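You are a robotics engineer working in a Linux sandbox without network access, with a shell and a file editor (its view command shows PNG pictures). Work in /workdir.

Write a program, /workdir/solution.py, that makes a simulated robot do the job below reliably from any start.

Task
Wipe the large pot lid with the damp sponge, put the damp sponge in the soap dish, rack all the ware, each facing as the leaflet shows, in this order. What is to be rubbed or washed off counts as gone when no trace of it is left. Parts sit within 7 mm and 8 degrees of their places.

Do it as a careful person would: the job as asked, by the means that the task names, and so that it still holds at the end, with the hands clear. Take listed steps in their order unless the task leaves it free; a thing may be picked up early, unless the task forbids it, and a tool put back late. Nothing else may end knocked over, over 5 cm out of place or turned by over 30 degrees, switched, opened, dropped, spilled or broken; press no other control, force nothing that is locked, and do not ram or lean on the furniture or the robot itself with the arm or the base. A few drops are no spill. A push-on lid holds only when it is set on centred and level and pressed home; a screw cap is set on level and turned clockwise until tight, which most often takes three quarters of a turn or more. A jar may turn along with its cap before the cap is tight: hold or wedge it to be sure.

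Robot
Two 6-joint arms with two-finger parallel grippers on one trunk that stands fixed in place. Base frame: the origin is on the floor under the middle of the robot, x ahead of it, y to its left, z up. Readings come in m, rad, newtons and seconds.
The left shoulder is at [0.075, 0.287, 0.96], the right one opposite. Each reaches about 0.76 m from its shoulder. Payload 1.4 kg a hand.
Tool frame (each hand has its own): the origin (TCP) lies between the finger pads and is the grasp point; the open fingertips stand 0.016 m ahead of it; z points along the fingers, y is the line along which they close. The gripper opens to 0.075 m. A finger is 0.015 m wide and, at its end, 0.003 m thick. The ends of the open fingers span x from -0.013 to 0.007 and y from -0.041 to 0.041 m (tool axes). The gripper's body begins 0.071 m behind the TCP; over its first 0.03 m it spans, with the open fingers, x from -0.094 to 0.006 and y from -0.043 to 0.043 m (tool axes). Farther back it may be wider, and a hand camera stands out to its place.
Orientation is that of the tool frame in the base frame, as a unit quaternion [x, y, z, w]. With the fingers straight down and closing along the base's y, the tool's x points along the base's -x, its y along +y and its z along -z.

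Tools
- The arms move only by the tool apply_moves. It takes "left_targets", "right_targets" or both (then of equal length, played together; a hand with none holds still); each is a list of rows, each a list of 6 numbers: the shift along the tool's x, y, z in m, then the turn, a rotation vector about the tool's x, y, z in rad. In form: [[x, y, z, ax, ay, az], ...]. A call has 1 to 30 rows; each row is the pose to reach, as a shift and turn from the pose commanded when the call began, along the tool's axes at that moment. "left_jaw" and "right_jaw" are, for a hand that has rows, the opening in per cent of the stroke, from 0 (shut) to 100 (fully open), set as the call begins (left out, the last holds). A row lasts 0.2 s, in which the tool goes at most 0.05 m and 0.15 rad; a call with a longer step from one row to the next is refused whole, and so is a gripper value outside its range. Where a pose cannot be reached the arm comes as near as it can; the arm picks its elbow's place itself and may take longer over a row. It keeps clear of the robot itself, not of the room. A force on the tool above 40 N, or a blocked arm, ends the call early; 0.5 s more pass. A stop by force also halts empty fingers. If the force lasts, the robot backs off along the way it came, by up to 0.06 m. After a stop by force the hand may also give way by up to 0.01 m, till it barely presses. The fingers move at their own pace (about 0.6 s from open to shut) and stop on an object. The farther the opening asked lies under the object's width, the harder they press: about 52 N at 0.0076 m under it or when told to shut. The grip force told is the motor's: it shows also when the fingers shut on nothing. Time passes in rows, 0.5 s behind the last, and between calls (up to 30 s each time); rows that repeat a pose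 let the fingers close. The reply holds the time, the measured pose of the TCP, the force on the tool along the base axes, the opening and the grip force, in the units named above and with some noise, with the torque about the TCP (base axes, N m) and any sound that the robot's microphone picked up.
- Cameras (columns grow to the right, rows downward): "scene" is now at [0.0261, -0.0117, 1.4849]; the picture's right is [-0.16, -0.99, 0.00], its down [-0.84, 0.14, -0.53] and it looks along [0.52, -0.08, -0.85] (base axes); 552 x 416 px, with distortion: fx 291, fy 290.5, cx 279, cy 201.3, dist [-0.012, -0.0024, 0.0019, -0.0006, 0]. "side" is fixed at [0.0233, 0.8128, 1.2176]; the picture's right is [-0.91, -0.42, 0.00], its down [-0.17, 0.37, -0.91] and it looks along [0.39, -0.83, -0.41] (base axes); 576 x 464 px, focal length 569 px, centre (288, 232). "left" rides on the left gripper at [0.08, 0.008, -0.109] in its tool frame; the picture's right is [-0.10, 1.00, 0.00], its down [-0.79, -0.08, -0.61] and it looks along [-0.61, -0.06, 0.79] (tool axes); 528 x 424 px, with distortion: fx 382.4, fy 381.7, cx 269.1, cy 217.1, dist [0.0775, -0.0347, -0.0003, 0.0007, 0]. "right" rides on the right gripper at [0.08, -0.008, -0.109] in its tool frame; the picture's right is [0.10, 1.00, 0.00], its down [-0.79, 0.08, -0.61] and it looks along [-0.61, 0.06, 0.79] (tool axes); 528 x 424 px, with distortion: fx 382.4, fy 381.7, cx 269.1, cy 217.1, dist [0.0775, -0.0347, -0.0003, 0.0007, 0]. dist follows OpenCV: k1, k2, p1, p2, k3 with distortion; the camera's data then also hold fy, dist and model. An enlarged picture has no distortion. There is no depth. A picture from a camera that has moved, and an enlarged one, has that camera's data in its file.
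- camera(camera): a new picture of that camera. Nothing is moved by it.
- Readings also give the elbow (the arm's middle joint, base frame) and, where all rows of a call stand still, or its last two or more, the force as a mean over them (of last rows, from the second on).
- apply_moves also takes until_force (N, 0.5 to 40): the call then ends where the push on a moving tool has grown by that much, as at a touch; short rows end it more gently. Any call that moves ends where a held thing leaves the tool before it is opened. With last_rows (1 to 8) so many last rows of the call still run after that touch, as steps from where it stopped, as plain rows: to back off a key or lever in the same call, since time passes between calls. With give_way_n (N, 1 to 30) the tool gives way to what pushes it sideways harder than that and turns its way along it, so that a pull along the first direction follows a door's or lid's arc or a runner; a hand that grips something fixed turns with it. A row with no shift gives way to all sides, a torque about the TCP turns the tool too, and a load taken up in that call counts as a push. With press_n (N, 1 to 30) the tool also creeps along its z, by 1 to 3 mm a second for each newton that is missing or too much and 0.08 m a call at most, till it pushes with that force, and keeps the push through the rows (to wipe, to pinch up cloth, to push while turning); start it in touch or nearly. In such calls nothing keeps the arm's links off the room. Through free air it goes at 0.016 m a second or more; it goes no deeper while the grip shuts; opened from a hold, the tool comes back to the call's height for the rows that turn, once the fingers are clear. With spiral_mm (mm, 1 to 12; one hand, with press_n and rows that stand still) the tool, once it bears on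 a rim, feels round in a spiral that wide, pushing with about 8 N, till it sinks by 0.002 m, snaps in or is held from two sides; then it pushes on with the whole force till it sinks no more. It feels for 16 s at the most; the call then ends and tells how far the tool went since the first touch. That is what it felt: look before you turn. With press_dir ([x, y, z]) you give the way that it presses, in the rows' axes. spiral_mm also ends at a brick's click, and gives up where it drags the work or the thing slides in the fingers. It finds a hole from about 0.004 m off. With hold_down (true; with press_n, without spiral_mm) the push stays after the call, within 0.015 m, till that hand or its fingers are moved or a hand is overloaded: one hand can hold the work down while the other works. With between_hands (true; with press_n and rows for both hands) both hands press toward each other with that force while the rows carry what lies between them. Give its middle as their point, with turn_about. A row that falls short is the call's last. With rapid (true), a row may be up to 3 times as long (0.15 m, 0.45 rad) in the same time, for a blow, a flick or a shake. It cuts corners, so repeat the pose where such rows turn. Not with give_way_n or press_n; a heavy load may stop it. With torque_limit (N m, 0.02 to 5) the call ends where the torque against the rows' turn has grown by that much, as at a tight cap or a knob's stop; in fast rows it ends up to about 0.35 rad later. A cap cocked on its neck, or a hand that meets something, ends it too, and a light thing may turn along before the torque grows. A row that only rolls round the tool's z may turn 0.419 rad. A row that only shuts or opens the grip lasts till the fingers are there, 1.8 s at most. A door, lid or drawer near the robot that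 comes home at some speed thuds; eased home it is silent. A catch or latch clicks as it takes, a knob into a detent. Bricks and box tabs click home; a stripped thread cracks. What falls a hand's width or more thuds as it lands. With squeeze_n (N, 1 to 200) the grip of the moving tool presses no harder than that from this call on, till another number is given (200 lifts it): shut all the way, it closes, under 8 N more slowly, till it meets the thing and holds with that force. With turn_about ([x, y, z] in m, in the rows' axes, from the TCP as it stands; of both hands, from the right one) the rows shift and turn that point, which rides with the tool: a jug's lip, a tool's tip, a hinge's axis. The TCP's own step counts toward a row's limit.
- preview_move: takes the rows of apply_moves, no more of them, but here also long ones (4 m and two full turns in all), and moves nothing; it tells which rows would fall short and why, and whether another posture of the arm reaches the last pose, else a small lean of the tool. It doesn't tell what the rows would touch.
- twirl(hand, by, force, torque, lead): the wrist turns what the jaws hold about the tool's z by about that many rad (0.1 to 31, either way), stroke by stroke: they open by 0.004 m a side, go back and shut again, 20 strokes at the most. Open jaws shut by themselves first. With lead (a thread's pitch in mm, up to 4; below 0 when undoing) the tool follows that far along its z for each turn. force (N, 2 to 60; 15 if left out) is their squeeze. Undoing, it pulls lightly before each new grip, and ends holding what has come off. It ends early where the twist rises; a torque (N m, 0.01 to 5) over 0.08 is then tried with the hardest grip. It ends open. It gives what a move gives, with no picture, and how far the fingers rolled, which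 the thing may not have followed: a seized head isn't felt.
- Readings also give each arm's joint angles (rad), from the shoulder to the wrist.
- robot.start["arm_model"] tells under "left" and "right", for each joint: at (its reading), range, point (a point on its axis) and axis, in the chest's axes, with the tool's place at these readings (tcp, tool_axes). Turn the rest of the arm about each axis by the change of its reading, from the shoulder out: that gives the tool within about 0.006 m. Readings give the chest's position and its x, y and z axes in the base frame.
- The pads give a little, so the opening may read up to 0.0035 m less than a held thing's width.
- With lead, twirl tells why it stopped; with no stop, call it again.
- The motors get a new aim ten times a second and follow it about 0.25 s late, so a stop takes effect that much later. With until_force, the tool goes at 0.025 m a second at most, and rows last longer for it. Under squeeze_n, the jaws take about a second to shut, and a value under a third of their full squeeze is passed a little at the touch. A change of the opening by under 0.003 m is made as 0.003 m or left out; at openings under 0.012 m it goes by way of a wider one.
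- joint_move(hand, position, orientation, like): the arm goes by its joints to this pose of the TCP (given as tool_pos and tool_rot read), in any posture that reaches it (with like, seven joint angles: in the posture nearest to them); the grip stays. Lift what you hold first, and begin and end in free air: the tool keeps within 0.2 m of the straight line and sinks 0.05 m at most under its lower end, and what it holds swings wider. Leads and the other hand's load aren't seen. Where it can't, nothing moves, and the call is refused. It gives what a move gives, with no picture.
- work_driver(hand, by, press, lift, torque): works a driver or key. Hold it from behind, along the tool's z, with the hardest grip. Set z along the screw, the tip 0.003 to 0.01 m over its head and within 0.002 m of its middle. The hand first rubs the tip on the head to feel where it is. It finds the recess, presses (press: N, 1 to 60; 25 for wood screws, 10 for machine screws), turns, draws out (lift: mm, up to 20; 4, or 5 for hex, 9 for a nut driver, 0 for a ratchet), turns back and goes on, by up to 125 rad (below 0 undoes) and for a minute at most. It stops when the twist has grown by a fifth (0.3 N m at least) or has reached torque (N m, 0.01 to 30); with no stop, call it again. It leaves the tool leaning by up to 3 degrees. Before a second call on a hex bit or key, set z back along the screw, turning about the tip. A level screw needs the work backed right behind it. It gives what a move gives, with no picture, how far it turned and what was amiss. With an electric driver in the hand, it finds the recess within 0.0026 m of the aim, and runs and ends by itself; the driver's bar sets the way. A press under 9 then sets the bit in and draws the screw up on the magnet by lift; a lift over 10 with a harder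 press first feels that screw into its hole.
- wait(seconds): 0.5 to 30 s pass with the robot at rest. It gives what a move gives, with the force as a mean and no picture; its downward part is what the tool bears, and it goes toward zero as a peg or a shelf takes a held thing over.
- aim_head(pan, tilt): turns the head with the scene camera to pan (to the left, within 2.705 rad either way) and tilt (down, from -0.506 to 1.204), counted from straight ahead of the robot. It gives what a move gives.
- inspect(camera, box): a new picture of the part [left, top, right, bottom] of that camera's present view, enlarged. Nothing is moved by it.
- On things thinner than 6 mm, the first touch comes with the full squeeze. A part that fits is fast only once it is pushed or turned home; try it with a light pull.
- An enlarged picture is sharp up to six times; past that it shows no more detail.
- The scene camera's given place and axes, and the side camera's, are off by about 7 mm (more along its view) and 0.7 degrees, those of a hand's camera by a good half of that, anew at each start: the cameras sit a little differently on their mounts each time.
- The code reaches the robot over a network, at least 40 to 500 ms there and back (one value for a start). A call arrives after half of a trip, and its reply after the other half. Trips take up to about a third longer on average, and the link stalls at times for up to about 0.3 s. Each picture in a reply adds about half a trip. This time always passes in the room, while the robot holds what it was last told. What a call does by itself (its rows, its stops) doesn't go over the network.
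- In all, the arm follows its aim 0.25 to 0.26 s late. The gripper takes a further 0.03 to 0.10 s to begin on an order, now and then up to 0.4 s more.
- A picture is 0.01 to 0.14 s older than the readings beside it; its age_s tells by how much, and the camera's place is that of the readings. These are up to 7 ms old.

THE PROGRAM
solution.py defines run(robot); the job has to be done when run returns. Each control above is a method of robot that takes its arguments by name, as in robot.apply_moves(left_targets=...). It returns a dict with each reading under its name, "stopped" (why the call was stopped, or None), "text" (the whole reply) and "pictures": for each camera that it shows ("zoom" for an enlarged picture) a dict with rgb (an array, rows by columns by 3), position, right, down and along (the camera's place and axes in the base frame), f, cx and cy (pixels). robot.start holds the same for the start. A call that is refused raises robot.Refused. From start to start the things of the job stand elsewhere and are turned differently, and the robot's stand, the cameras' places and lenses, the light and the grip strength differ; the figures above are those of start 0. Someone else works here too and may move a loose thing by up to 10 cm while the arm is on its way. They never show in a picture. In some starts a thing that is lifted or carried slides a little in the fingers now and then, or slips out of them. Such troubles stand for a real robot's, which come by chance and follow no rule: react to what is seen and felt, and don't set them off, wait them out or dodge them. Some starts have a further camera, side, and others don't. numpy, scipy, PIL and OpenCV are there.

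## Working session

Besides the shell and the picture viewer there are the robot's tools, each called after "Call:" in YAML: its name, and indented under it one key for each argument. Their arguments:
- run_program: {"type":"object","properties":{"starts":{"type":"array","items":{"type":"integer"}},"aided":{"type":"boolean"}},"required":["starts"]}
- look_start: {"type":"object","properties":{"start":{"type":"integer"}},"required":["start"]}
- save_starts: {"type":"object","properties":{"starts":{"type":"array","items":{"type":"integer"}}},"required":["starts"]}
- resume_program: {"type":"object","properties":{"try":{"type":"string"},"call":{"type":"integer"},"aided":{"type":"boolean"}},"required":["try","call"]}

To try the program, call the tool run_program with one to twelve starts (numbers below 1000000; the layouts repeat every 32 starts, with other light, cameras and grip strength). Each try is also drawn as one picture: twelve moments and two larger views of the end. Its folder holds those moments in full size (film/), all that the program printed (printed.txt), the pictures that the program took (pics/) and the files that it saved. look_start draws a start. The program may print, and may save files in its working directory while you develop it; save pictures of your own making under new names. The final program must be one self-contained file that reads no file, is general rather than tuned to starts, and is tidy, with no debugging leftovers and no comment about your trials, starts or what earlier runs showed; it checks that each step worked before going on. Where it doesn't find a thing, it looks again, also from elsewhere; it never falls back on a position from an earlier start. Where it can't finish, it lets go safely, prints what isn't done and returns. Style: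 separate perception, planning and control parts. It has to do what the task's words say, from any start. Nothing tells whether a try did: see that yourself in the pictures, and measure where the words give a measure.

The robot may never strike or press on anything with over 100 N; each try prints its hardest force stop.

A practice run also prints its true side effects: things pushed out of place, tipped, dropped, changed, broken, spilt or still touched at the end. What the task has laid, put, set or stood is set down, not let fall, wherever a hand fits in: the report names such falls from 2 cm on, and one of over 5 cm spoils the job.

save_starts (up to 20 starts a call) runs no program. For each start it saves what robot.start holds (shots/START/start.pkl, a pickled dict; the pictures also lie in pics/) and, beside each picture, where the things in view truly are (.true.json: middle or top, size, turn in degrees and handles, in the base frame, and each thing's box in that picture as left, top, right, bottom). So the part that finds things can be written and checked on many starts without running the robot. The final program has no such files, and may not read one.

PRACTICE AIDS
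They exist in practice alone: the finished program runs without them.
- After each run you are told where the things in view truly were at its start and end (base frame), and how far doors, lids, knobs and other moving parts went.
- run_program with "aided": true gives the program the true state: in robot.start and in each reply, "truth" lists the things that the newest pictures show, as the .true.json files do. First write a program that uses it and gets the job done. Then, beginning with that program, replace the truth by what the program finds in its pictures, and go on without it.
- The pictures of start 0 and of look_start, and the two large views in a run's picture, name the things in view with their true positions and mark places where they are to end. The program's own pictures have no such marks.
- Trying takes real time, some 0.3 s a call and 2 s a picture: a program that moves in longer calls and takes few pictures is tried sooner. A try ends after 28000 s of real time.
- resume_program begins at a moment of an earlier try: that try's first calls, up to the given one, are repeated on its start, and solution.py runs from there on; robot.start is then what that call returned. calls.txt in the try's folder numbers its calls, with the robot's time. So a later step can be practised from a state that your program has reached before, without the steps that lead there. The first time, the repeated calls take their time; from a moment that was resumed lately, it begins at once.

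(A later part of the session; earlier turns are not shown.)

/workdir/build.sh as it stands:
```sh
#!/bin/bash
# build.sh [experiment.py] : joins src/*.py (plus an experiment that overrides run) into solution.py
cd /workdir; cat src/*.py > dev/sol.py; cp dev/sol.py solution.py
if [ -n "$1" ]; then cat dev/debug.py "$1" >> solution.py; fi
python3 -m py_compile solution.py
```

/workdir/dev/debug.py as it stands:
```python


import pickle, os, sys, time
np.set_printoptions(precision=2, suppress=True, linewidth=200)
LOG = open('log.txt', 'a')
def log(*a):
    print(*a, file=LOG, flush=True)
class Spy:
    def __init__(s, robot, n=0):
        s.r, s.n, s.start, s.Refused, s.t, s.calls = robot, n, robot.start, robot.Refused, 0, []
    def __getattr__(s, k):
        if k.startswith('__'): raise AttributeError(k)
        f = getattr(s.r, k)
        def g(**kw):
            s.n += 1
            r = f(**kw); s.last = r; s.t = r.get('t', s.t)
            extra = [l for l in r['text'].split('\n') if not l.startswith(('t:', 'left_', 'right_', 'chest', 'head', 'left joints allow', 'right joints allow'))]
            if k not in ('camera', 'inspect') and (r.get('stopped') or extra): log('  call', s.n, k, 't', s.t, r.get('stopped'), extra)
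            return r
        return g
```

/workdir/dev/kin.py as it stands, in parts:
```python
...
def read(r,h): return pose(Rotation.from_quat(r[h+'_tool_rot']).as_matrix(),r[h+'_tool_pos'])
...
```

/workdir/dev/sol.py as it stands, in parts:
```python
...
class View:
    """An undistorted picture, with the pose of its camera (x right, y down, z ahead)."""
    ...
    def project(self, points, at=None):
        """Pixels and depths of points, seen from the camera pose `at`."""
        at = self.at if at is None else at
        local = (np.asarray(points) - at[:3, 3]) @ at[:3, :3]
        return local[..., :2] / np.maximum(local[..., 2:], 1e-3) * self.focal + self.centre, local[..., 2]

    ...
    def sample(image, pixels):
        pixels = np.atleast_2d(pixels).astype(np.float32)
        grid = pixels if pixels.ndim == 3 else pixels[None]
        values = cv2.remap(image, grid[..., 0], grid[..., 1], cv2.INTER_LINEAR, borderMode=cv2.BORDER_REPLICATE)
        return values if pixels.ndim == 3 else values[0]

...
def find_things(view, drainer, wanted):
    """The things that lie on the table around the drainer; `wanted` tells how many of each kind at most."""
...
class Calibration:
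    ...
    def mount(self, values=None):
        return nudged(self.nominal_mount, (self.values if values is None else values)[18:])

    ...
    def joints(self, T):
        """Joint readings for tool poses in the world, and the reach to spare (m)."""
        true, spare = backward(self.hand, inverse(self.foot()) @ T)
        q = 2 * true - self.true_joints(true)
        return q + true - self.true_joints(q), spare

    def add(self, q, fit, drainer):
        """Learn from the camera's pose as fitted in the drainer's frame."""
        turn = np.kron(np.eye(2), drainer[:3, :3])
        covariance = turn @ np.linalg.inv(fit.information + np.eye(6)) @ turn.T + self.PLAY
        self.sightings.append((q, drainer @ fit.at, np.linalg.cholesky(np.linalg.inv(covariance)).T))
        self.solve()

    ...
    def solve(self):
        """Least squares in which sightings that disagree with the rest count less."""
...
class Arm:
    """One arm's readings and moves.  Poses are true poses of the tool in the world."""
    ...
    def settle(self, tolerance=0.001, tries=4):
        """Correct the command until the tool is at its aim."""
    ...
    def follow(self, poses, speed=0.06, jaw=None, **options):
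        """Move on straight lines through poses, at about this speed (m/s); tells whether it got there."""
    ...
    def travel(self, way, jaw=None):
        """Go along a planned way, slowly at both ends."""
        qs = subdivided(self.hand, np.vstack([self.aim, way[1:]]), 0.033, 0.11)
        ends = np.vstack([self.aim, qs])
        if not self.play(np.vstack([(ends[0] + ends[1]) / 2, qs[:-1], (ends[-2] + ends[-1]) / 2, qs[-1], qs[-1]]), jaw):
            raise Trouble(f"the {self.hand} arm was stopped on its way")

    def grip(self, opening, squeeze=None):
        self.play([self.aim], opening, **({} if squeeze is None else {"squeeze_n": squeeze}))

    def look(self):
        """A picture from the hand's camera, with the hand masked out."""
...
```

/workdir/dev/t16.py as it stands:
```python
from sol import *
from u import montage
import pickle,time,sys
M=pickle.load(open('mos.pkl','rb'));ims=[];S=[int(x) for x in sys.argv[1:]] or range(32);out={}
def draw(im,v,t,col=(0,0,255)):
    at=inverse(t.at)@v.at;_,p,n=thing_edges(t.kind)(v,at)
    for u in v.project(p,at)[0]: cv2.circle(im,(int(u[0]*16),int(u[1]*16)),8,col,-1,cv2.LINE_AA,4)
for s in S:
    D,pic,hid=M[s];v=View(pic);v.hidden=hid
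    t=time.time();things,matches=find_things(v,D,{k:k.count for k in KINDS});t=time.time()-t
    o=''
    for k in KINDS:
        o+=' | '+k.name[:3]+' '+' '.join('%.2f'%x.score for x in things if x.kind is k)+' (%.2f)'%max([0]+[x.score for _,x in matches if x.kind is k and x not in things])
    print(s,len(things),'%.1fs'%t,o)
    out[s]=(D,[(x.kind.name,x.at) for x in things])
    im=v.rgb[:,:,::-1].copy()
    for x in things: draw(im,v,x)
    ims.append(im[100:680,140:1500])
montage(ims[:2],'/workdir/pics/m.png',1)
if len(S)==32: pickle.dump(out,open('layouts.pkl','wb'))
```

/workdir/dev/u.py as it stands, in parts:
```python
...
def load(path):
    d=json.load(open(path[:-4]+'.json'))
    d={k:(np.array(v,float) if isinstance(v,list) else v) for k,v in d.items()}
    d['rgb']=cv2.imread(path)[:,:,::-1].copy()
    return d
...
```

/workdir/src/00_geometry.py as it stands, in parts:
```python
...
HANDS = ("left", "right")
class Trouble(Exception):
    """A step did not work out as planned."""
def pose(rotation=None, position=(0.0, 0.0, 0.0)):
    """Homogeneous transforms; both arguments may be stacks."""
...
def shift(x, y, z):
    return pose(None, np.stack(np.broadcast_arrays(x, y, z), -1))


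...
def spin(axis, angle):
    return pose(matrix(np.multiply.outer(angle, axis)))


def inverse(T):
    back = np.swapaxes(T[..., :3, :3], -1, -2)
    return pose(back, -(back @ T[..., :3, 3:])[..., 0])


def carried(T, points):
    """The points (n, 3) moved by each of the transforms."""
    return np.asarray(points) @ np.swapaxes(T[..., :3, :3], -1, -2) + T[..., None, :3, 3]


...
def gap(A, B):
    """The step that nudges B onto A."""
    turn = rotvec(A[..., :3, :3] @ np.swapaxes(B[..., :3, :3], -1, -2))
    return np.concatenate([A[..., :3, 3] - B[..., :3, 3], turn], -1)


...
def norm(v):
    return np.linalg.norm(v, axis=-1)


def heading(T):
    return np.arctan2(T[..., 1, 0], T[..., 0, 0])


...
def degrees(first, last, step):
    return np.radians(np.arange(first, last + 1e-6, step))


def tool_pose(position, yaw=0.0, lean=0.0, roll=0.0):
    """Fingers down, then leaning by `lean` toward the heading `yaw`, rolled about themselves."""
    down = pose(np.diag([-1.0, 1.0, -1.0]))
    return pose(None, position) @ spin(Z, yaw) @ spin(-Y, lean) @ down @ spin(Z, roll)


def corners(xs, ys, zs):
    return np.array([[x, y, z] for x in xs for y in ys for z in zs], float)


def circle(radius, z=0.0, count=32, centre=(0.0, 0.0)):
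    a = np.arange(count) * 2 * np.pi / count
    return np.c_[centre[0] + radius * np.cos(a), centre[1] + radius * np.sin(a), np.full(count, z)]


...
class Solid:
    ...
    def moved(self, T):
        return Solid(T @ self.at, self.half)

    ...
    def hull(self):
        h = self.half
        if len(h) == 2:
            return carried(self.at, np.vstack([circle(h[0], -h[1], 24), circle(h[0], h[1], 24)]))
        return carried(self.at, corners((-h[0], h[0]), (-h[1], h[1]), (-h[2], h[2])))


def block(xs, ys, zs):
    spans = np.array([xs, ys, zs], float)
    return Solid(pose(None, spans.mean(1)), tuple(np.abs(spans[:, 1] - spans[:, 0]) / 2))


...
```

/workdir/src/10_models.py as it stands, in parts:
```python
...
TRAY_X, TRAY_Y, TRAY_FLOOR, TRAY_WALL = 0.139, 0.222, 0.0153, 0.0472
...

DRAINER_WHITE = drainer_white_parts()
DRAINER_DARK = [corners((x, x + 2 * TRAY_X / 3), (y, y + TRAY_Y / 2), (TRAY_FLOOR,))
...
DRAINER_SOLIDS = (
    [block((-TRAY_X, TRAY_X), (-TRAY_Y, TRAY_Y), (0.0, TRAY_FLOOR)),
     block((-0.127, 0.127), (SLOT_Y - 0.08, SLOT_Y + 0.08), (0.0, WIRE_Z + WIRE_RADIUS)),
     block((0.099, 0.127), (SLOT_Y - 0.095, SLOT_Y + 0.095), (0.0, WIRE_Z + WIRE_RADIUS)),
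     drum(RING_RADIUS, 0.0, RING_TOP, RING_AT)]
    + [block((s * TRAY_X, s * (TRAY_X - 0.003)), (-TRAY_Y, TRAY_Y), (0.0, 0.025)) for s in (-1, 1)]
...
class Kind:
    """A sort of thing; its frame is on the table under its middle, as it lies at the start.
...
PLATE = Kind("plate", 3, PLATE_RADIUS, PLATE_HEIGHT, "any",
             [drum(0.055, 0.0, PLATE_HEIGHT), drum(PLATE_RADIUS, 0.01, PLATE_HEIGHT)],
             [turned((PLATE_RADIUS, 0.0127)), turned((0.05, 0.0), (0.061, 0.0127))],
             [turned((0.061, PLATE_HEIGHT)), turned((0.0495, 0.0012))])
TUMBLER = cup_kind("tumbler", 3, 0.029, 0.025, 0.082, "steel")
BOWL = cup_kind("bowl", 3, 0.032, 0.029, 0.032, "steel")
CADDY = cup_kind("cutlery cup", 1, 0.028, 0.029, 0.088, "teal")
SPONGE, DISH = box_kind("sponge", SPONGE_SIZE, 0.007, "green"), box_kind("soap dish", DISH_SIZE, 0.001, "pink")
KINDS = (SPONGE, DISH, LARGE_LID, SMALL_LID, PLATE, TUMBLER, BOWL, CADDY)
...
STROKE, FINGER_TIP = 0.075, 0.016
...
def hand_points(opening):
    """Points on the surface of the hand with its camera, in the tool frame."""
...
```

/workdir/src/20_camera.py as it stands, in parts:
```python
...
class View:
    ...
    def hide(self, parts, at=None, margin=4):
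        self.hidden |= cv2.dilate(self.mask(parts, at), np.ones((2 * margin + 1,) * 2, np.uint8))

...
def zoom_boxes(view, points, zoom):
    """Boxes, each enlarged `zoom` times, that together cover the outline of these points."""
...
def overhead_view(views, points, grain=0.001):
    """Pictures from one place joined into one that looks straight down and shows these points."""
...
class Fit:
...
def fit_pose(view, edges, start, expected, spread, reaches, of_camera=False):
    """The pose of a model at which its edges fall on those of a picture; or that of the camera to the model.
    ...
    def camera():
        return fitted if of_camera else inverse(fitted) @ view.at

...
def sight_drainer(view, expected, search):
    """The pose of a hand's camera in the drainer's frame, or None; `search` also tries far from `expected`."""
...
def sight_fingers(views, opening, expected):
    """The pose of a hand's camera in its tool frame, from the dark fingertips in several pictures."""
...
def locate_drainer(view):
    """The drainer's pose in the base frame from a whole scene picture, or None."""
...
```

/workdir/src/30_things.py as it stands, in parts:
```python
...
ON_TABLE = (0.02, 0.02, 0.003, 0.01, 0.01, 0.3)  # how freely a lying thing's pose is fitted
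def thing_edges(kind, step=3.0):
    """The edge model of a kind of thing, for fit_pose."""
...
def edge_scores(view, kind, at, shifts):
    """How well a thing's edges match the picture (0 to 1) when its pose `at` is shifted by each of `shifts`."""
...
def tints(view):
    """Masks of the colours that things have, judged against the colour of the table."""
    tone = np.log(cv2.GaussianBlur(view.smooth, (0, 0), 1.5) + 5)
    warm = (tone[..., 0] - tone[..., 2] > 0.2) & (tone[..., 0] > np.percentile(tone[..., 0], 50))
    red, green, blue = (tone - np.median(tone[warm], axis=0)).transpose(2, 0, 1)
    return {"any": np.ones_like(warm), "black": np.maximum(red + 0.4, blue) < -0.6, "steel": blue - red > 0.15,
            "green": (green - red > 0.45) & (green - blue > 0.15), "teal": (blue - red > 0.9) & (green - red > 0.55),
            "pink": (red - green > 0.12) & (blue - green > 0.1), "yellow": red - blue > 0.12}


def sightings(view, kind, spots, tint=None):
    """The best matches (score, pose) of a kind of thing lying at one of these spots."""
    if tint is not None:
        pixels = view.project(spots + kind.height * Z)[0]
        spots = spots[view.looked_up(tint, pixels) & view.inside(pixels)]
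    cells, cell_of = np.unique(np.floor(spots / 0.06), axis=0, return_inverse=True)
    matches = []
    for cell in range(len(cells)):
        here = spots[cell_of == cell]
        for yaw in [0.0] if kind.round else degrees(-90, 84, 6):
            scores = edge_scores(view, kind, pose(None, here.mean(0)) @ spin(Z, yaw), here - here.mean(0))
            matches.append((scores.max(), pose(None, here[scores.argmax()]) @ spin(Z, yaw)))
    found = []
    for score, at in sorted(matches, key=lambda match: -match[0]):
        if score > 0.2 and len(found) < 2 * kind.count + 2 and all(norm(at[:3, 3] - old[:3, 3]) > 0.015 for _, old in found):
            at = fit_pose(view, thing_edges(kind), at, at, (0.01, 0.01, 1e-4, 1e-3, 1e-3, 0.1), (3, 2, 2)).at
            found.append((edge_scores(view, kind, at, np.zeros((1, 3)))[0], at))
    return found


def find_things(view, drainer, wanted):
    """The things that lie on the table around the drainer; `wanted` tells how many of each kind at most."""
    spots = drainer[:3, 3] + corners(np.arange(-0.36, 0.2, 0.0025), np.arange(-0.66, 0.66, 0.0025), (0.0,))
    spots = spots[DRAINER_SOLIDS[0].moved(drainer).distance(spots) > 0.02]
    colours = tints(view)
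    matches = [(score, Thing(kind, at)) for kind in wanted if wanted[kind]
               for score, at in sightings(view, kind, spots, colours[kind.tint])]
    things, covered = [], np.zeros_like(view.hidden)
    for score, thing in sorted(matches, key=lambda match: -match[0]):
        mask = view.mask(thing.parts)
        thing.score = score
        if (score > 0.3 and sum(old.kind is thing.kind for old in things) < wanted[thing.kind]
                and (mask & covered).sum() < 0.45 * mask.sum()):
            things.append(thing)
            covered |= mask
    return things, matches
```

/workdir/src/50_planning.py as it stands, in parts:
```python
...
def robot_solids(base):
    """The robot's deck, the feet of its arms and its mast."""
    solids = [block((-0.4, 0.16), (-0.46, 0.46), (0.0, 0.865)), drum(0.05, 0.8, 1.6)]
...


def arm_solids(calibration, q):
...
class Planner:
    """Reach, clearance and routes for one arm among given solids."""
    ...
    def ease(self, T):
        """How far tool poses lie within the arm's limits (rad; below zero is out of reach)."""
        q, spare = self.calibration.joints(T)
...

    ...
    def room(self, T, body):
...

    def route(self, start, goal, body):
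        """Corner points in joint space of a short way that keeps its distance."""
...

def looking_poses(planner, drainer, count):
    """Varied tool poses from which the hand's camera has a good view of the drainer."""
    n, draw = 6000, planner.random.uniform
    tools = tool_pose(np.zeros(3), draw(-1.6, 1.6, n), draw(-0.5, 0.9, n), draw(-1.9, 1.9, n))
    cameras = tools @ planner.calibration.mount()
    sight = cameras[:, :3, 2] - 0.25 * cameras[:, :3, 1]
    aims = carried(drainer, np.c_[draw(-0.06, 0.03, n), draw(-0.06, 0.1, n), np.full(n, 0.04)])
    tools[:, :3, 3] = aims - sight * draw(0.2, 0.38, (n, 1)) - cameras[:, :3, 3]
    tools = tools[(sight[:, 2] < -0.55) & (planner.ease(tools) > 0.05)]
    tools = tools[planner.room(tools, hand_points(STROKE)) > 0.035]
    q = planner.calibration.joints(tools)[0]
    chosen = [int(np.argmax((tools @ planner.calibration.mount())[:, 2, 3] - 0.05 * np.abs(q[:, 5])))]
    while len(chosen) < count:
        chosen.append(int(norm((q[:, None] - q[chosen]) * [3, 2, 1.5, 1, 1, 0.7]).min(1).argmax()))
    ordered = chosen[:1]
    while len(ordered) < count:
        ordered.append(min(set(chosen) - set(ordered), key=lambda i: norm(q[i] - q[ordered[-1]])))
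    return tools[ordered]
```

```bash
cd /workdir; sed -i 's/SPONGE_SIZE, DISH_SIZE = .*/SPONGE_SIZE, DISH_SIZE = (0.085, 0.0555, 0.028), (0.119, 0.085, 0.016)/; s/"tumbler", 3, 0.029, 0.025, 0.082/"tumbler", 3, 0.028, 0.0243, 0.08/; s/"bowl", 3, 0.032, 0.029, 0.032/"bowl", 3, 0.031, 0.0287, 0.0305/; s/"cutlery cup", 1, 0.028, 0.029, 0.088/"cutlery cup", 1, 0.0265, 0.0275, 0.09/; s/SPONGE_SIZE, 0.007/SPONGE_SIZE, 0.009/' src/10_models.py; ./build.sh; cd dev; cat > t18.py <<'E'
from sol import *
import pickle
np.set_printoptions(precision=2,suppress=True,linewidth=200)
M=pickle.load(open('mos.pkl','rb'));L=pickle.load(open('layouts.pkl','rb'));K={k.name:k for k in KINDS}
C={}
for s in range(32):
    v=View(M[s][1])
    tone = np.log(cv2.GaussianBlur(v.smooth, (0, 0), 1.5) + 5)
    warm = (tone[..., 0] - tone[..., 2] > 0.2) & (tone[..., 0] > np.percentile(tone[..., 0], 50))
    ref=np.median(tone[warm],axis=0);C.setdefault('ref',[]).append(ref)
    for n,at in L[s][1]:
        C.setdefault(n,[]).append(v.sample(tone,v.project(at[:3,3]+K[n].height*Z)[0])[0]-ref)
    if s in(0,5):
        things,matches=find_things(v,M[s][0],{k:k.count for k in KINDS})
        for sc,t in matches:
            if t.kind in(BOWL,TUMBLER): print(t.kind.name,round(sc,2),t.at[:2,3]*1000,t in things)
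for n,c in C.items():
    c=np.array(c);f=np.c_[c,c[:,1]-c[:,0],c[:,2]-c[:,0],c[:,1]-c[:,2]]
    print(n,'r g b g-r b-r g-b',f.min(0),f.max(0))
E
python3 t18.py
```

```text
tumbler 0.8 [ 336.75 -226.66] True
tumbler 0.77 [ 370.1  -310.85] True
tumbler 0.75 [ 391.47 -395.18] True
tumbler 0.63 [ 380.87 -586.28] False
tumbler 0.61 [ 386.44 -597.24] False
tumbler 0.49 [ 333.07 -452.48] False
tumbler 0.47 [ 464.88 -398.39] False
tumbler 0.44 [ 478.47 -499.56] False
bowl 0.79 [ 496.3  -426.92] True
bowl 0.78 [ 413.42 -637.56] False
bowl 0.79 [ 511.48 -534.43] True
bowl 0.81 [ 354.73 -484.37] True
bowl 0.49 [ 382.46 -587.83] False
bowl 0.44 [410.02 214.48] False
bowl 0.4 [ 358.38 -241.84] False
bowl 0.39 [ 394.69 -331.84] False
tumbler 0.76 [ 368.25 -232.51] True
tumbler 0.74 [ 395.14 -131.12] True
tumbler 0.71 [ 386.95 -317.54] True
tumbler 0.6 [ 417.81 -649.77] False
tumbler 0.46 [ 480.43 -342.56] False
tumbler 0.46 [ 385.97 -403.13] False
tumbler 0.46 [ 481.84 -457.99] False
tumbler 0.41 [402.04 113.84] False
bowl 0.78 [ 443.24 -692.71] False
bowl 0.78 [ 409.29 -430.55] True
bowl 0.76 [ 511.87 -490.14] True
bowl 0.77 [ 510.95 -365.5 ] True
bowl 0.47 [470.  293.4] False
bowl 0.46 [ 413.2  -640.12] False
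bowl 0.38 [ 389.54 -248.01] False
bowl 0.4 [393.37 111.94] False
ref r g b g-r b-r g-b [ 4.8   4.74  4.49 -0.19 -0.47  0.17] [ 5.19  5.05  4.79 -0.03 -0.22  0.29]
cutlery cup r g b g-r b-r g-b [-2.12 -0.94 -0.63  1.02  1.32 -0.32] [-1.82 -0.75 -0.44  1.19  1.52 -0.3 ]
soap dish r g b g-r b-r g-b [ 0.22  0.04  0.33 -0.2   0.1  -0.31] [ 0.31  0.12  0.43 -0.18  0.12 -0.29]
plate r g b g-r b-r g-b [-0.3  -0.27 -0.29  0.01 -0.   -0.24] [0.08 0.2  0.43 0.13 0.36 0.03]
large lid r g b g-r b-r g-b [-1.38 -1.25 -1.01  0.11  0.35 -0.26] [-1.26 -1.14 -0.88  0.15  0.41 -0.22]
bowl r g b g-r b-r g-b [-0.12 -0.    0.21  0.11  0.32 -0.24] [ 0.08  0.21  0.44  0.13  0.37 -0.21]
tumbler r g b g-r b-r g-b [-0.2  -0.08  0.14  0.1   0.31 -0.24] [ 0.    0.13  0.36  0.14  0.37 -0.2 ]
small lid r g b g-r b-r g-b [-1.52 -1.46 -1.35  0.06  0.15 -0.21] [-1.34 -1.23 -1.02  0.12  0.33 -0.09]
sponge r g b g-r b-r g-b [-1.15 -0.51 -0.66  0.62  0.47  0.14] [-1.04 -0.4  -0.55  0.69  0.54  0.16]
```

```bash
cd /workdir; python3 - <<'E'
p='src/30_things.py'; s=open(p).read()
old=s[s.index('    return {"any"'):s.index("def sightings")]
new='''    return {"any": np.ones_like(warm), "black": np.maximum(red + 0.4, blue) < -0.6,
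            "steel": (blue - red > 0.17) & (green - red < 0.35) & (green - red > -0.03),
            "green": (green - red > 0.4) & (green - blue > 0.0), "teal": (blue - red > 0.9) & (green - red > 0.55),
            "pink": (red - green > 0.08) & (blue - green > 0.12)}


'''
s=s.replace(old,new)
s=s.replace('''def find_things(view''','''def refine(view, thing, reach):
    """A lying thing's pose from a close picture, if it is within `reach` of where it was; else None."""
    steps = np.arange(-reach, reach + 1e-6, 0.001)
    shifts, best = corners(steps, steps, (-0.004, 0.0, 0.004)), (0.0, None)
    for turn in [0.0] if thing.kind.round else degrees(-9, 9, 3):
        at = thing.at @ spin(Z, turn)
        scores = edge_scores(view, thing.kind, at, shifts)
        best = max(best, (scores.max(), pose(None, shifts[scores.argmax()]) @ at), key=lambda match: match[0])
    if best[1] is None:
        return None
    level = shift(*best[1][:2, 3], thing.at[2, 3]) @ spin(Z, heading(best[1]))
    at = fit_pose(view, thing_edges(thing.kind), best[1], level, ON_TABLE, (5, 3, 3, 3)).at
    view.score = edge_scores(view, thing.kind, at, np.zeros((1, 3)))[0]
    return at if view.score > 0.35 else None


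def find_things(view''')
s=s.replace("    return things, matches","    return things")
open(p,'w').write(s)
p='src/10_models.py'; s=open(p).read()
s=s.replace("[block((-TRAY_X, TRAY_X), (-TRAY_Y, TRAY_Y), (0.0, TRAY_FLOOR)),","[block((-TRAY_X, TRAY_X), (-TRAY_Y, TRAY_Y), (0.0, TRAY_FLOOR - SKIM)),")
s=s.replace("DRAINER_WHITE = ","SKIM = 0.008  # floors count as this much lower, because fingertips are meant to come close to them\nDRAINER_WHITE = ")
open(p,'w').write(s)
E
cat > src/80_job.py <<'E'
# ======================================================================================
# The workplace: what is where, and how an arm gets there
# ======================================================================================

TABLE_HEIGHT = 0.742
PARKED = {"left": tool_pose((0.2, 0.55, 0.24), 1.0), "right": tool_pose((0.17, -0.58, 0.24), -1.1)}


class Workplace:
    """Keeps the picture of the table up to date and brings the arms to poses on it."""

    def __init__(self, robot):
        self.robot, self.base = robot, shift(0.0, 0.0, -TABLE_HEIGHT)
        self.arms = {hand: Arm(robot, hand, self.base) for hand in HANDS}
        self.held = dict.fromkeys(HANDS)  # (thing, its pose in the tool frame)
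        self.drainer, self.scene, self.things = None, None, []

    # ----- obstacles and moves

    def fixtures(self):
        if self.drainer is None:
            return robot_solids(self.base) + [block((0.1, 1.2), (-1.0, 1.0), (-0.1, 0.1))]
        x = self.drainer[0, 3]
        table, leaflet = block((x - 0.36, 1.3), (-1.0, 1.0), (-0.1, -SKIM)), block((x + 0.17, 1.3), (-0.9, 0.35), (0.0, 0.3))
        return robot_solids(self.base) + [table, leaflet] + [solid.moved(self.drainer) for solid in DRAINER_SOLIDS]

    def planner(self, hand, but=None, more=()):
        other = self.arms[HANDS[1 - HANDS.index(hand)]]
        skipped = [but] + [held[0] for held in self.held.values() if held]
        solids = [solid for thing in self.things + list(more) if thing not in skipped for solid in thing.solids]
        return Planner(self.arms[hand].calibration, self.fixtures() + solids + arm_solids(other.calibration, other.q))

    def go(self, hand, T, jaw=None):
        """Travel to a tool pose, clear of everything."""
        arm, body = self.arms[hand], hand_points(STROKE if self.held[hand] is None else self.arms[hand].opening)
        if self.held[hand]:
            thing, in_hand = self.held[hand]
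            body = np.vstack([body] + [carried(in_hand, solid.hull()) for solid in thing.kind.solids])
        planner = self.planner(hand)
        if planner.ease(T) < -0.1:
            raise Trouble(f"the {hand} arm cannot reach there")
        arm.travel(planner.route(arm.aim, arm.calibration.joints(T)[0], body), jaw)

    def park(self, *hands):
        for hand in hands or HANDS:
            if norm(gap(self.arms[hand].at, PARKED[hand])[:3]) > 0.05:
                self.go(hand, PARKED[hand])

    # ----- the scene camera

    def zoomed(self, area):
        """Enlarged pictures of the scene camera that cover an area."""
        views = [View(self.robot.inspect(camera="scene", box=box)["pictures"]["zoom"]) for box in zoom_boxes(self.scene, area, 4)]
        for view in views:
            view.at = self.scene.at @ inverse(self.scene.told) @ view.told
        return views

    def find_drainer(self):
        """Fix the world frame on the drainer."""
        self.scene = View(self.robot.camera(camera="scene")["pictures"]["scene"])
        found = locate_drainer(self.scene)
        if found is None:
            raise Trouble("the drainer is not in sight")
        level = shift(0.0, 0.0, -found[2, 3])
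        self.scene.at = level @ self.scene.told
        area = carried(level @ found, corners((-0.16, 0.16), (-0.24, 0.24), (0.0, 0.07)))
        view = overhead_view(self.zoomed(area), area)
        upright = shift(*found[:2, 3], 0.0) @ spin(Z, heading(found))
        fit = fit_pose(view, drainer_edges, inverse(level @ found) @ view.at, inverse(upright) @ view.at,
                       (0.02, 0.015), (6, 4, 3, 2, 2, 2), True)
        found = inverse(level) @ view.at @ inverse(fit.at)
        self.drainer, self.base = shift(*found[:2, 3], 0.0) @ spin(Z, heading(found)), shift(0.0, 0.0, -found[2, 3])
        self.scene.at = self.drainer @ inverse(found) @ self.scene.told
        for arm in self.arms.values():
            arm.calibration.base = self.base

    def survey(self):
        """Find anew all that has not been put away."""
        self.park()
        area = self.drainer[:3, 3] + corners((-0.38, 0.22), (-0.7, 0.7), (0.0, 0.09))
        view, done = overhead_view(self.zoomed(area), area), [thing for thing in self.things if thing.done]
        for thing in done:
            view.hide(thing.parts, margin=1)
        wanted = {kind: kind.count - sum(thing.kind is kind for thing in done) for kind in KINDS}
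        self.things = done + find_things(view, self.drainer, wanted)

    # ----- the hands' cameras

    def sight(self, hand, view):
        """Improve an arm's calibration by a picture that shows the drainer."""
        arm = self.arms[hand]
        expected = inverse(self.drainer) @ view.at
        fit = sight_drainer(view, expected, len(arm.calibration.sightings) < 2) or sight_drainer(view, expected, True)
        if fit:
            arm.calibration.add(arm.q, fit, self.drainer)
        return fit

    def calibrate(self, hand):
        arm, views, visited = self.arms[hand], [], []
        while len(arm.calibration.sightings) < 7 or not arm.calibration.mount_fit:
            if len(views) > 16:
                raise Trouble(f"the {hand} camera does not make out the drainer")
            self.go(hand, looking_pose(self.planner(hand), self.drainer, visited))
            visited.append(arm.q)
            views.append(arm.look())
            self.sight(hand, views[-1])
            if len(views) > 3 and not arm.calibration.mount_fit:
                arm.calibration.mount_fit = sight_fingers(views, arm.opening, arm.calibration.nominal_mount)
                arm.calibration.solve()
        self.park(hand)


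E
python3 - <<'E'
p='/workdir/src/50_planning.py'; s=open(p).read()
i=s.index("def looking_poses")
s=s[:i]+'''def looking_pose(planner, drainer, visited):
    """A tool pose with a good view of the drainer, in a posture unlike those visited."""
    n, draw = 4000, planner.random.uniform
    tools = tool_pose(np.zeros(3), draw(-1.6, 1.6, n), draw(-0.5, 0.9, n), draw(-1.9, 1.9, n))
    cameras = tools @ planner.calibration.mount()
    sight = cameras[:, :3, 2] - 0.25 * cameras[:, :3, 1]
    aims = carried(drainer, np.c_[draw(-0.06, 0.03, n), draw(-0.06, 0.1, n), np.full(n, 0.04)])
    tools[:, :3, 3] = aims - sight * draw(0.2, 0.36, (n, 1)) - cameras[:, :3, 3]
    tools = tools[(sight[:, 2] < -0.5) & (planner.ease(tools) > 0.05)]
    tools = tools[planner.room(tools, hand_points(STROKE)) > (0.045 if len(visited) < 2 else 0.035)]
    if not len(tools):
        raise Trouble("there is no place from which to look at the drainer")
    q = planner.calibration.joints(tools)[0]
    if not visited:
        return tools[np.argmax((tools @ planner.calibration.mount())[:, 2, 3] - 0.05 * np.abs(q[:, 5]))]
    return tools[norm((q[:, None] - visited) * [3, 2, 1.5, 1, 1, 0.6]).min(1).argmax()]


'''
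open(p,'w').write(s)
E
cat >> dev/debug.py <<'E'
def save(w, name):
    r = w.robot; w.robot = None
    for a in w.arms.values(): a.robot = None
    pickle.dump((r.n, w), open(name + '.pkl', 'wb')); log('SAVED', name, 'call', r.n, 't', r.t); print('SAVED', name, 'call', r.n)
    w.robot = r
    for a in w.arms.values(): a.robot = r
def restore(robot, path):
    n, w = pickle.load(open('/workdir/runs/' + path + '.pkl', 'rb'))
    w.robot = Spy(robot, n)
    for a in w.arms.values(): a.robot = w.robot
    return w
import types
_m = types.ModuleType('solx'); sys.modules['solx'] = _m
for _k, _v in list(globals().items()):
    if isinstance(_v, type) and _v.__module__ == __name__: _v.__module__ = 'solx'; setattr(_m, _k, _v)
def _kind(name): return next(k for k in KINDS if k.name == name)
_kind.__module__ = 'solx'; _m._kind = _kind
Kind.__reduce__ = lambda s: (_kind, (s.name,))
NPIC = [0]
def draw(view, things, name, extra=()):
    im = view.rgb[:, :, ::-1].copy()
    for t in things:
        at = inverse(t.at) @ view.at; _, p, n = thing_edges(t.kind, 6.0)(view, at)
        for u in view.project(p, at)[0]: cv2.circle(im, (int(u[0] * 16), int(u[1] * 16)), 8, (0, 0, 255), -1, cv2.LINE_AA, 4)
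    NPIC[0] += 1; cv2.imwrite('d%03d_%s.png' % (NPIC[0], name), im)
def snap(w, p, name, size=0.13, cams=('side', 'scene')):
    ims = []
    for c in cams:
        if c not in w.robot.start.get('pictures', {}) and c == 'side' and not getattr(w, 'side', 0): continue
        if c in HANDS: ims.append(w.robot.camera(camera=c)['pictures'][c]['rgb']); continue
        v = w.scene if c == 'scene' else w.side
        u, z = v.project(np.array(p)); h = size * v.focal[0] / z
        b = [max(0, u[0] - h), max(0, u[1] - .8 * h), min(v.width, u[0] + h), min(v.height, u[1] + .8 * h)]
        ims.append(w.robot.inspect(camera=c, box=[int(x) for x in b])['pictures']['zoom']['rgb'])
    NPIC[0] += 1; cv2.imwrite('d%03d_%s.png' % (NPIC[0], name), np.hstack([cv2.resize(i[:, :, ::-1], (500, 400), interpolation=cv2.INTER_AREA) for i in ims]))
def begin(robot, hands=HANDS):
    w = Workplace(Spy(robot))
    w.side = 0
    w.park(); w.find_drainer(); w.survey()
    if 'side' in robot.start['pictures']: w.side = View(robot.start['pictures']['side']); w.side.at = w.base @ w.side.told
    for t in w.things: log(t.kind.name, t.at[:3, 3] * 1000, round(np.degrees(heading(t.at))))
    for h in hands: w.calibrate(h); log(h, w.arms[h].calibration.values * 1000)
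    save(w, 'calibrated')
    return w
E
cat > dev/e4.py <<'E'
def run(robot):
    w=begin(robot)
E
./build.sh dev/e4.py; cd dev; sed -i 's/things,matches=find_things/matches=[];things=find_things/' t16.py; python3 t16.py | cut -c1-200 | awk '{print $1,$2,$6,$10}' | tr '\n' ';'
```

```text
0 14 0.88 0.90;1 14 0.85 0.90;2 14 0.89 0.90;3 14 0.85 0.91;4 14 0.86 0.87;5 14 0.81 0.87;6 14 0.90 0.90;7 14 0.87 0.91;8 14 0.86 0.87;9 14 0.85 0.88;10 14 0.88 0.86;11 14 0.87 0.87;12 14 0.86 0.87;13 14 0.88 0.89;14 14 0.88 0.84;15 14 0.89 0.91;16 14 0.88 0.87;17 14 0.90 0.92;18 14 0.88 0.89;19 14 0.88 0.88;20 14 0.88 0.89;21 14 0.85 0.90;22 14 0.86 0.89;23 14 0.89 0.91;24 14 0.87 0.90;25 14 0.90 0.91;26 14 0.87 0.87;27 14 0.87 0.90;28 14 0.88 0.89;29 14 0.88 0.91;30 14 0.89 0.89;31 14 0.88 0.89;
```

Call:
run_program:
  starts: [0]

```text
start 0: the program ran to its end; ended at 124 s after 58 calls; force stops 0; side effects: none; picture: runs/015_start0/film.png
truly, at the start (base frame, m): 
truly, at the end (base frame, m): 
SAVED calibrated call 58
```

```bash
cd /workdir; cat runs/015_start0/log.txt; tail -4 runs/015_start0/calls.txt; head -3 runs/015_start0/calls.txt
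cat > dev/e5.py <<'E'
def run(robot):
    w=restore(robot,'015_start0/calibrated');h='left';a=w.arms[h]
    plate=max((t for t in w.things if t.kind is PLATE),key=lambda t:t.at[1,3])
    g=np.radians(30);half=0.008
    def grasp(yaw,roll,r=0.0625,z=0.0135):
        return pose(None,plate.at[:3,3])@spin(Z,yaw)@tool_pose((-r,0,z),0,np.pi/2-g,roll)@shift(0,0,-FINGER_TIP)
    yaws=degrees(-120,120,5);pl=w.planner(h,plate)
    for roll in (np.pi/2,-np.pi/2):
        G=grasp(yaws,roll);pre=G@shift(0,0,-0.06)
        e=np.minimum(pl.ease(G),pl.ease(pre));r=np.minimum(pl.room(G,hand_points(2*half)),pl.room(pre,hand_points(2*half)))
        log(np.degrees(yaws[e>0]),e[e>0],r[e>0]*1000)
    roll=np.pi/2
    G=grasp(yaws,roll);pre=G@shift(0,0,-0.06)
    sc=np.minimum(np.minimum(pl.ease(G),pl.ease(pre))/0.3,np.minimum(pl.room(G,hand_points(2*half)),pl.room(pre,hand_points(2*half)))/0.01)
    yaw=yaws[sc.argmax()];log('yaw',np.degrees(yaw))
    w.go(h,shift(0,0,0.02)@grasp(yaw,roll)@shift(0,0,-0.06),2*half)
    v=a.look();at=refine(v,plate,0.02);log(v.score,gap(at,plate.at)*1000);plate.at=at;draw(v,[plate],'look')
    a.follow([grasp(yaw,roll)@shift(0,0,-0.035)]);a.settle()
    v=a.look();at=refine(v,plate,0.01);log(v.score,gap(at,plate.at)*1000);plate.at=at;draw(v,[plate],'look')
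    G=grasp(yaw,roll)
    a.follow([G@shift(0,0,-0.012)],0.03);a.settle();a.follow([G],0.02);a.settle();log('at',gap(a.at,G)*1000,a.force)
    p=G[:3,3];snap(w,p,'in',0.08,('side','scene',h))
    save(w,'atplate')
    a.grip(0,15);log('closed',a.opening,gap(a.at,G)*1000,a.force);snap(w,p,'closed',0.08,('side','scene',h))
    for i in range(3):
        a.follow([shift(0,0,0.03*(i+1))@G],0.03);log('lift',a.opening,a.force);snap(w,p+[0,0,0.02],'lift',0.13,('side','scene',h))
E
./build.sh dev/e5.py
```

```text
cutlery cup [ 379.07 -584.15   -0.  ] -2
soap dish [ 356.58 -104.7     0.01] -92
sponge [394.29  19.51   0.  ] -88
plate [534.74 378.37  -0.01] 1
plate [ 579.76 -673.95    0.  ] 0
large lid [425.09 212.43   0.01] 0
bowl [ 354.79 -484.39    0.  ] 0
tumbler [ 336.89 -226.74   -0.  ] 1
bowl [ 496.12 -427.25    0.  ] -1
bowl [ 511.62 -534.43    0.  ] -1
tumbler [ 370.17 -310.91   -0.  ] -1
tumbler [ 391.62 -395.21    0.  ] 0
plate [ 652.48 -459.97   -0.  ] -1
small lid [625.98 195.23   0.  ] 0
left [-18.16  12.1    1.95  10.53 -11.61  -1.38   3.12  -8.87   3.41 -32.2    3.06 -18.52  -0.     0.36   1.21   3.98  14.23   0.     1.05  -2.48   1.68  -2.69   0.92   3.22]
right [-13.8   15.63   2.9   -4.79 -10.01  -2.38  -5.34 -13.9    9.67 -13.37   1.5   10.9   -0.     1.13   0.51   6.67   2.56   0.     2.48  -1.18  -2.45  -2.09   2.59  -4.05]
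SAVED calibrated call 58 t 123.8
55 111.5 s camera
56 117.1 s apply_moves
57 117.2 s camera
58 123.8 s apply_moves
1 5.9 s apply_moves
2 9.1 s apply_moves
3 9.3 s camera
```

Call:
resume_program:
  try: "015_start0"
  call: 58

```text
start 0: the program ran to its end; ended at 153 s after 33 calls; force stops 0; side effects: drainer plate is still touched; picture: runs/016_start0/film.png
truly, at the start (base frame, m): 
truly, at the end (base frame, m): 
SAVED atplate call 75
```

```bash
cd /workdir; cat runs/016_start0/log.txt; cat > m.sh <<'E'
#!/bin/bash
# m.sh rundir pattern cols [w h]
python3 - "$@" <<'P'
import sys,glob,cv2,numpy as np
d,pat,cols=sys.argv[1],sys.argv[2],int(sys.argv[3])
fs=sorted(set(f for p in pat.split(',') for f in glob.glob(f'/workdir/runs/{d}/{p}')))
ims=[cv2.imread(f) for f in fs]
W=int(sys.argv[4]) if len(sys.argv)>4 else ims[0].shape[1];H=int(W*ims[0].shape[0]/ims[0].shape[1])
ims=[cv2.resize(i,(W,H),interpolation=cv2.INTER_AREA) for i in ims]
for i,f in zip(ims,fs): cv2.putText(i,f.split('/')[-1][:-4],(4,14),0,0.5,(0,0,255),1,cv2.LINE_AA)
while len(ims)%cols: ims.append(ims[0]*0)
cv2.imwrite('/workdir/pics/m.png',np.vstack([np.hstack(ims[i:i+cols]) for i in range(0,len(ims),cols)]));print(len(fs))
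P
E
chmod +x m.sh; ./m.sh 016_start0 'd*look.png' 2; cp pics/m.png pics/m2.png; ./m.sh 016_start0 'd00[3-9]*' 1 1100
```

```text
[-15. -10.  -5.   0.   5.  10.  15.  20.  25.  30.  35.  40.  45.  50.  55.  60.  65.  70.  75.] [0.12 0.1  0.07 0.07 0.09 0.12 0.17 0.24 0.32 0.42 0.53 0.56 0.51 0.46 0.43 0.42 0.41 0.41 0.08] [ -7.49  -5.17  11.97  10.58   4.75   3.57  -4.31  -6.6   -8.2   -9.98 -10.6  -10.58 -10.22  -8.77  -6.23  -6.53  -7.2   -7.06  -7.27]
[-60. -55. -50. -45. -40. -35. -30. -25. -20. -15. -10.  -5.   0.   5.  10.  15.  20.  25.  30.] [0.04 0.39 0.39 0.4  0.41 0.44 0.48 0.54 0.53 0.42 0.32 0.24 0.17 0.12 0.09 0.07 0.07 0.1  0.07] [ -7.18  -6.58  -6.76  -6.1   -5.98  -8.53  -9.98 -10.35 -10.38  -9.8   -8.1   -6.97  -4.77  -0.15  11.97  11.97  11.97  -4.64  -7.08]
yaw 10.0
0.6131945993388755 [  2.08   0.18   0.4   10.57   2.57 -56.83]
0.6507708033087662 [  1.16  -0.24   0.19  -5.36   2.8  -40.73]
at [-0.23 -0.12 -0.52 -1.63  2.87 -4.01] [-0.5  0.5  0.8]
SAVED atplate call 75 t 142.9
closed 0.0065 [ 0.09 -0.73 -1.55 -1.01  5.45 -8.92] [0.2 0.3 1. ]
lift 0.0031 [ 0.7  0.5 -0.9]
lift 0.0023 [ 1.1  0.1 -2.5]
lift 0.0023 [ 0.2 -0.5 -1.9]
2
5
```

View /workdir/pics/m.png

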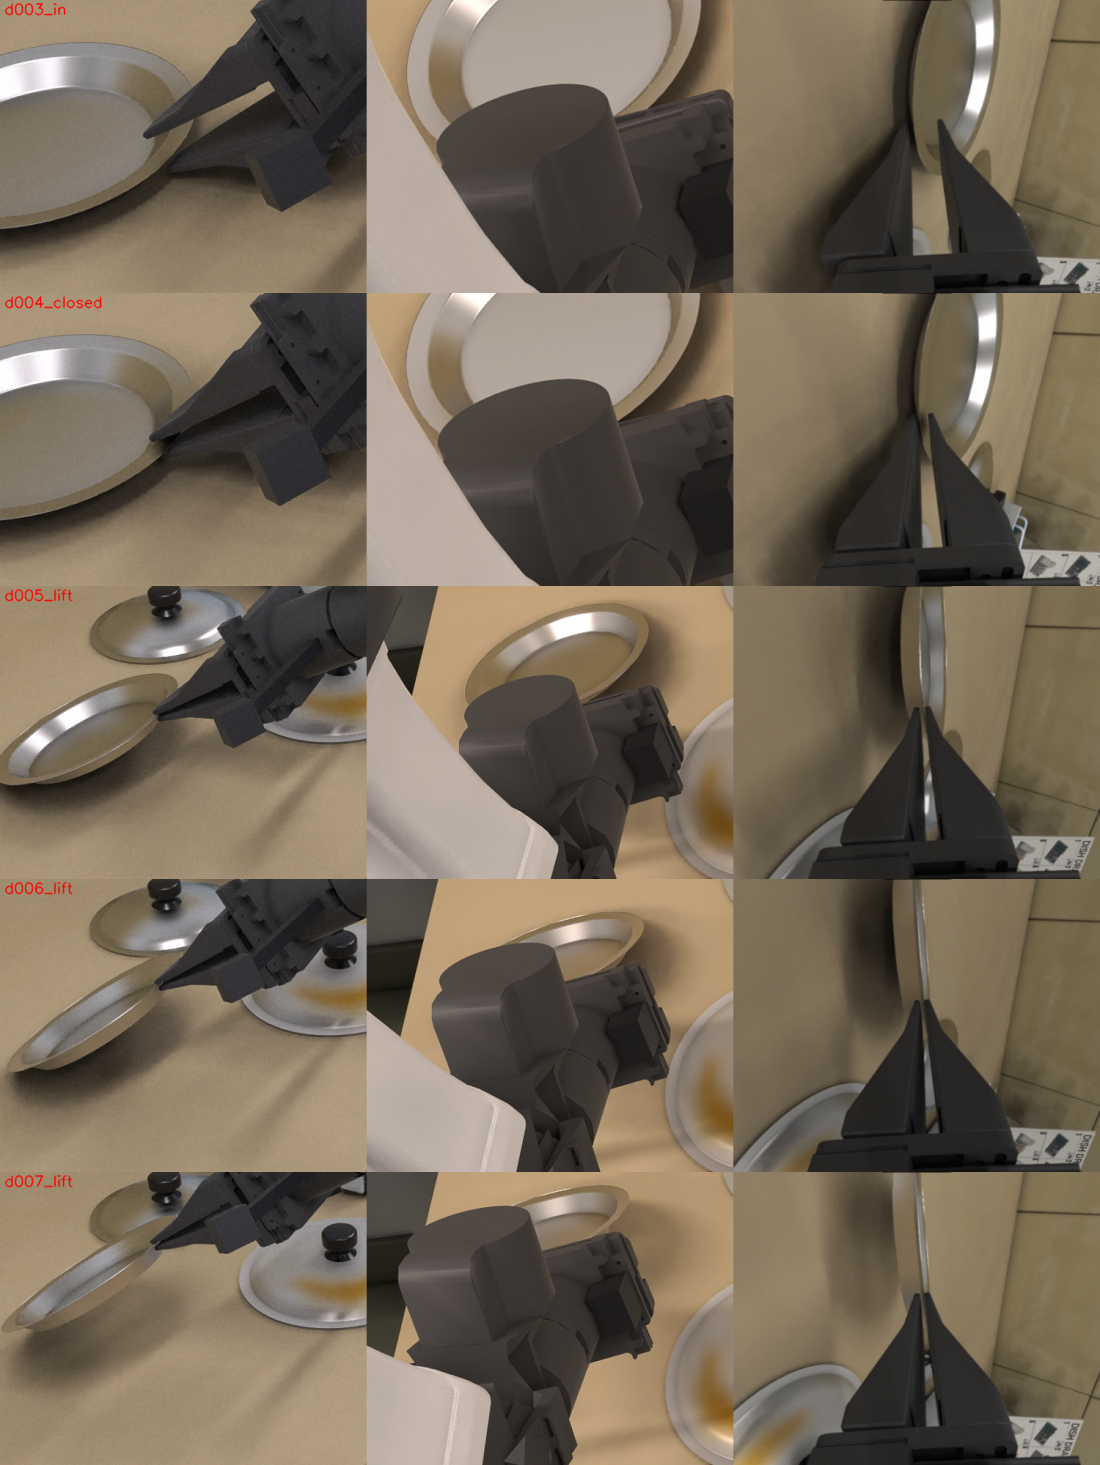

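View /workdir/pics/m2.png

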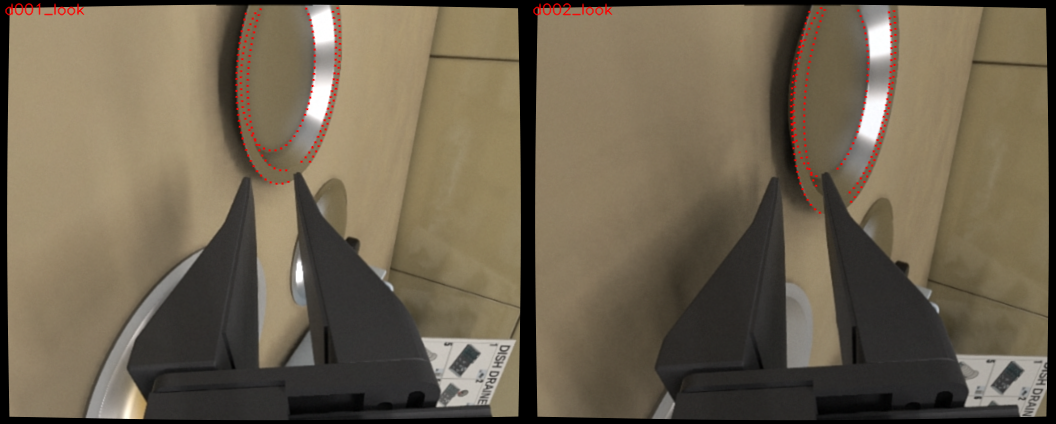

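```bash
cd /workdir; ls runs/007_start0/pics/*.png runs/008_start0/pics/*.png; ./m.sh 00[78]_start0 'pics/*zoom.png' 4 480
```

```text
runs/007_start0/pics/000_left.png
runs/007_start0/pics/000_right.png
runs/007_start0/pics/000_scene.png
runs/007_start0/pics/000_side.png
runs/007_start0/pics/004_zoom.png
runs/007_start0/pics/005_zoom.png
runs/007_start0/pics/009_zoom.png
runs/007_start0/pics/010_zoom.png
runs/007_start0/pics/013_zoom.png
runs/007_start0/pics/014_zoom.png
runs/007_start0/pics/018_zoom.png
runs/007_start0/pics/019_zoom.png
runs/007_start0/pics/022_zoom.png
runs/007_start0/pics/023_zoom.png
runs/007_start0/pics/027_zoom.png
runs/007_start0/pics/028_zoom.png
runs/007_start0/pics/031_zoom.png
runs/007_start0/pics/032_zoom.png
runs/007_start0/pics/036_zoom.png
runs/007_start0/pics/037_zoom.png
runs/007_start0/pics/041_zoom.png
runs/007_start0/pics/042_zoom.png
runs/007_start0/pics/045_zoom.png
runs/007_start0/pics/046_zoom.png
runs/007_start0/pics/050_zoom.png
runs/007_start0/pics/051_zoom.png
runs/007_start0/pics/054_zoom.png
runs/007_start0/pics/055_zoom.png
runs/007_start0/pics/059_zoom.png
runs/007_start0/pics/060_zoom.png
runs/007_start0/pics/063_zoom.png
runs/007_start0/pics/064_zoom.png
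runs/007_start0/pics/068_zoom.png
runs/007_start0/pics/069_zoom.png
runs/007_start0/pics/072_zoom.png
runs/007_start0/pics/073_zoom.png
runs/007_start0/pics/077_zoom.png
runs/007_start0/pics/078_zoom.png
runs/007_start0/pics/081_zoom.png
runs/007_start0/pics/082_zoom.png
runs/007_start0/pics/086_zoom.png
runs/007_start0/pics/087_zoom.png
runs/007_start0/pics/090_zoom.png
runs/007_start0/pics/091_zoom.png
runs/007_start0/pics/095_zoom.png
runs/007_start0/pics/096_zoom.png
runs/007_start0/pics/099_zoom.png
runs/007_start0/pics/100_zoom.png
runs/007_start0/pics/104_zoom.png
runs/007_start0/pics/105_zoom.png
runs/007_start0/pics/108_zoom.png
runs/007_start0/pics/109_zoom.png
runs/007_start0/pics/113_zoom.png
runs/007_start0/pics/114_zoom.png
runs/007_start0/pics/120_left.png
runs/007_start0/pics/121_right.png
runs/007_start0/pics/123_left.png
runs/007_start0/pics/124_right.png
runs/007_start0/pics/127_left.png
runs/007_start0/pics/128_right.png
runs/007_start0/pics/130_left.png
runs/007_start0/pics/131_right.png
runs/008_start0/pics/000_left.png
runs/008_start0/pics/000_right.png
runs/008_start0/pics/000_scene.png
runs/008_start0/pics/000_side.png
runs/008_start0/pics/003_zoom.png
runs/008_start0/pics/004_zoom.png
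runs/008_start0/pics/012_right.png
runs/008_start0/pics/014_zoom.png
53
```

View /workdir/pics/m.png

```text
read_image /workdir/pics/m.png failed: ret.returncode=1, ret.stderr=b'convert: the picture is 1920x5068 pixels; each side may be at most 4096\n'
```

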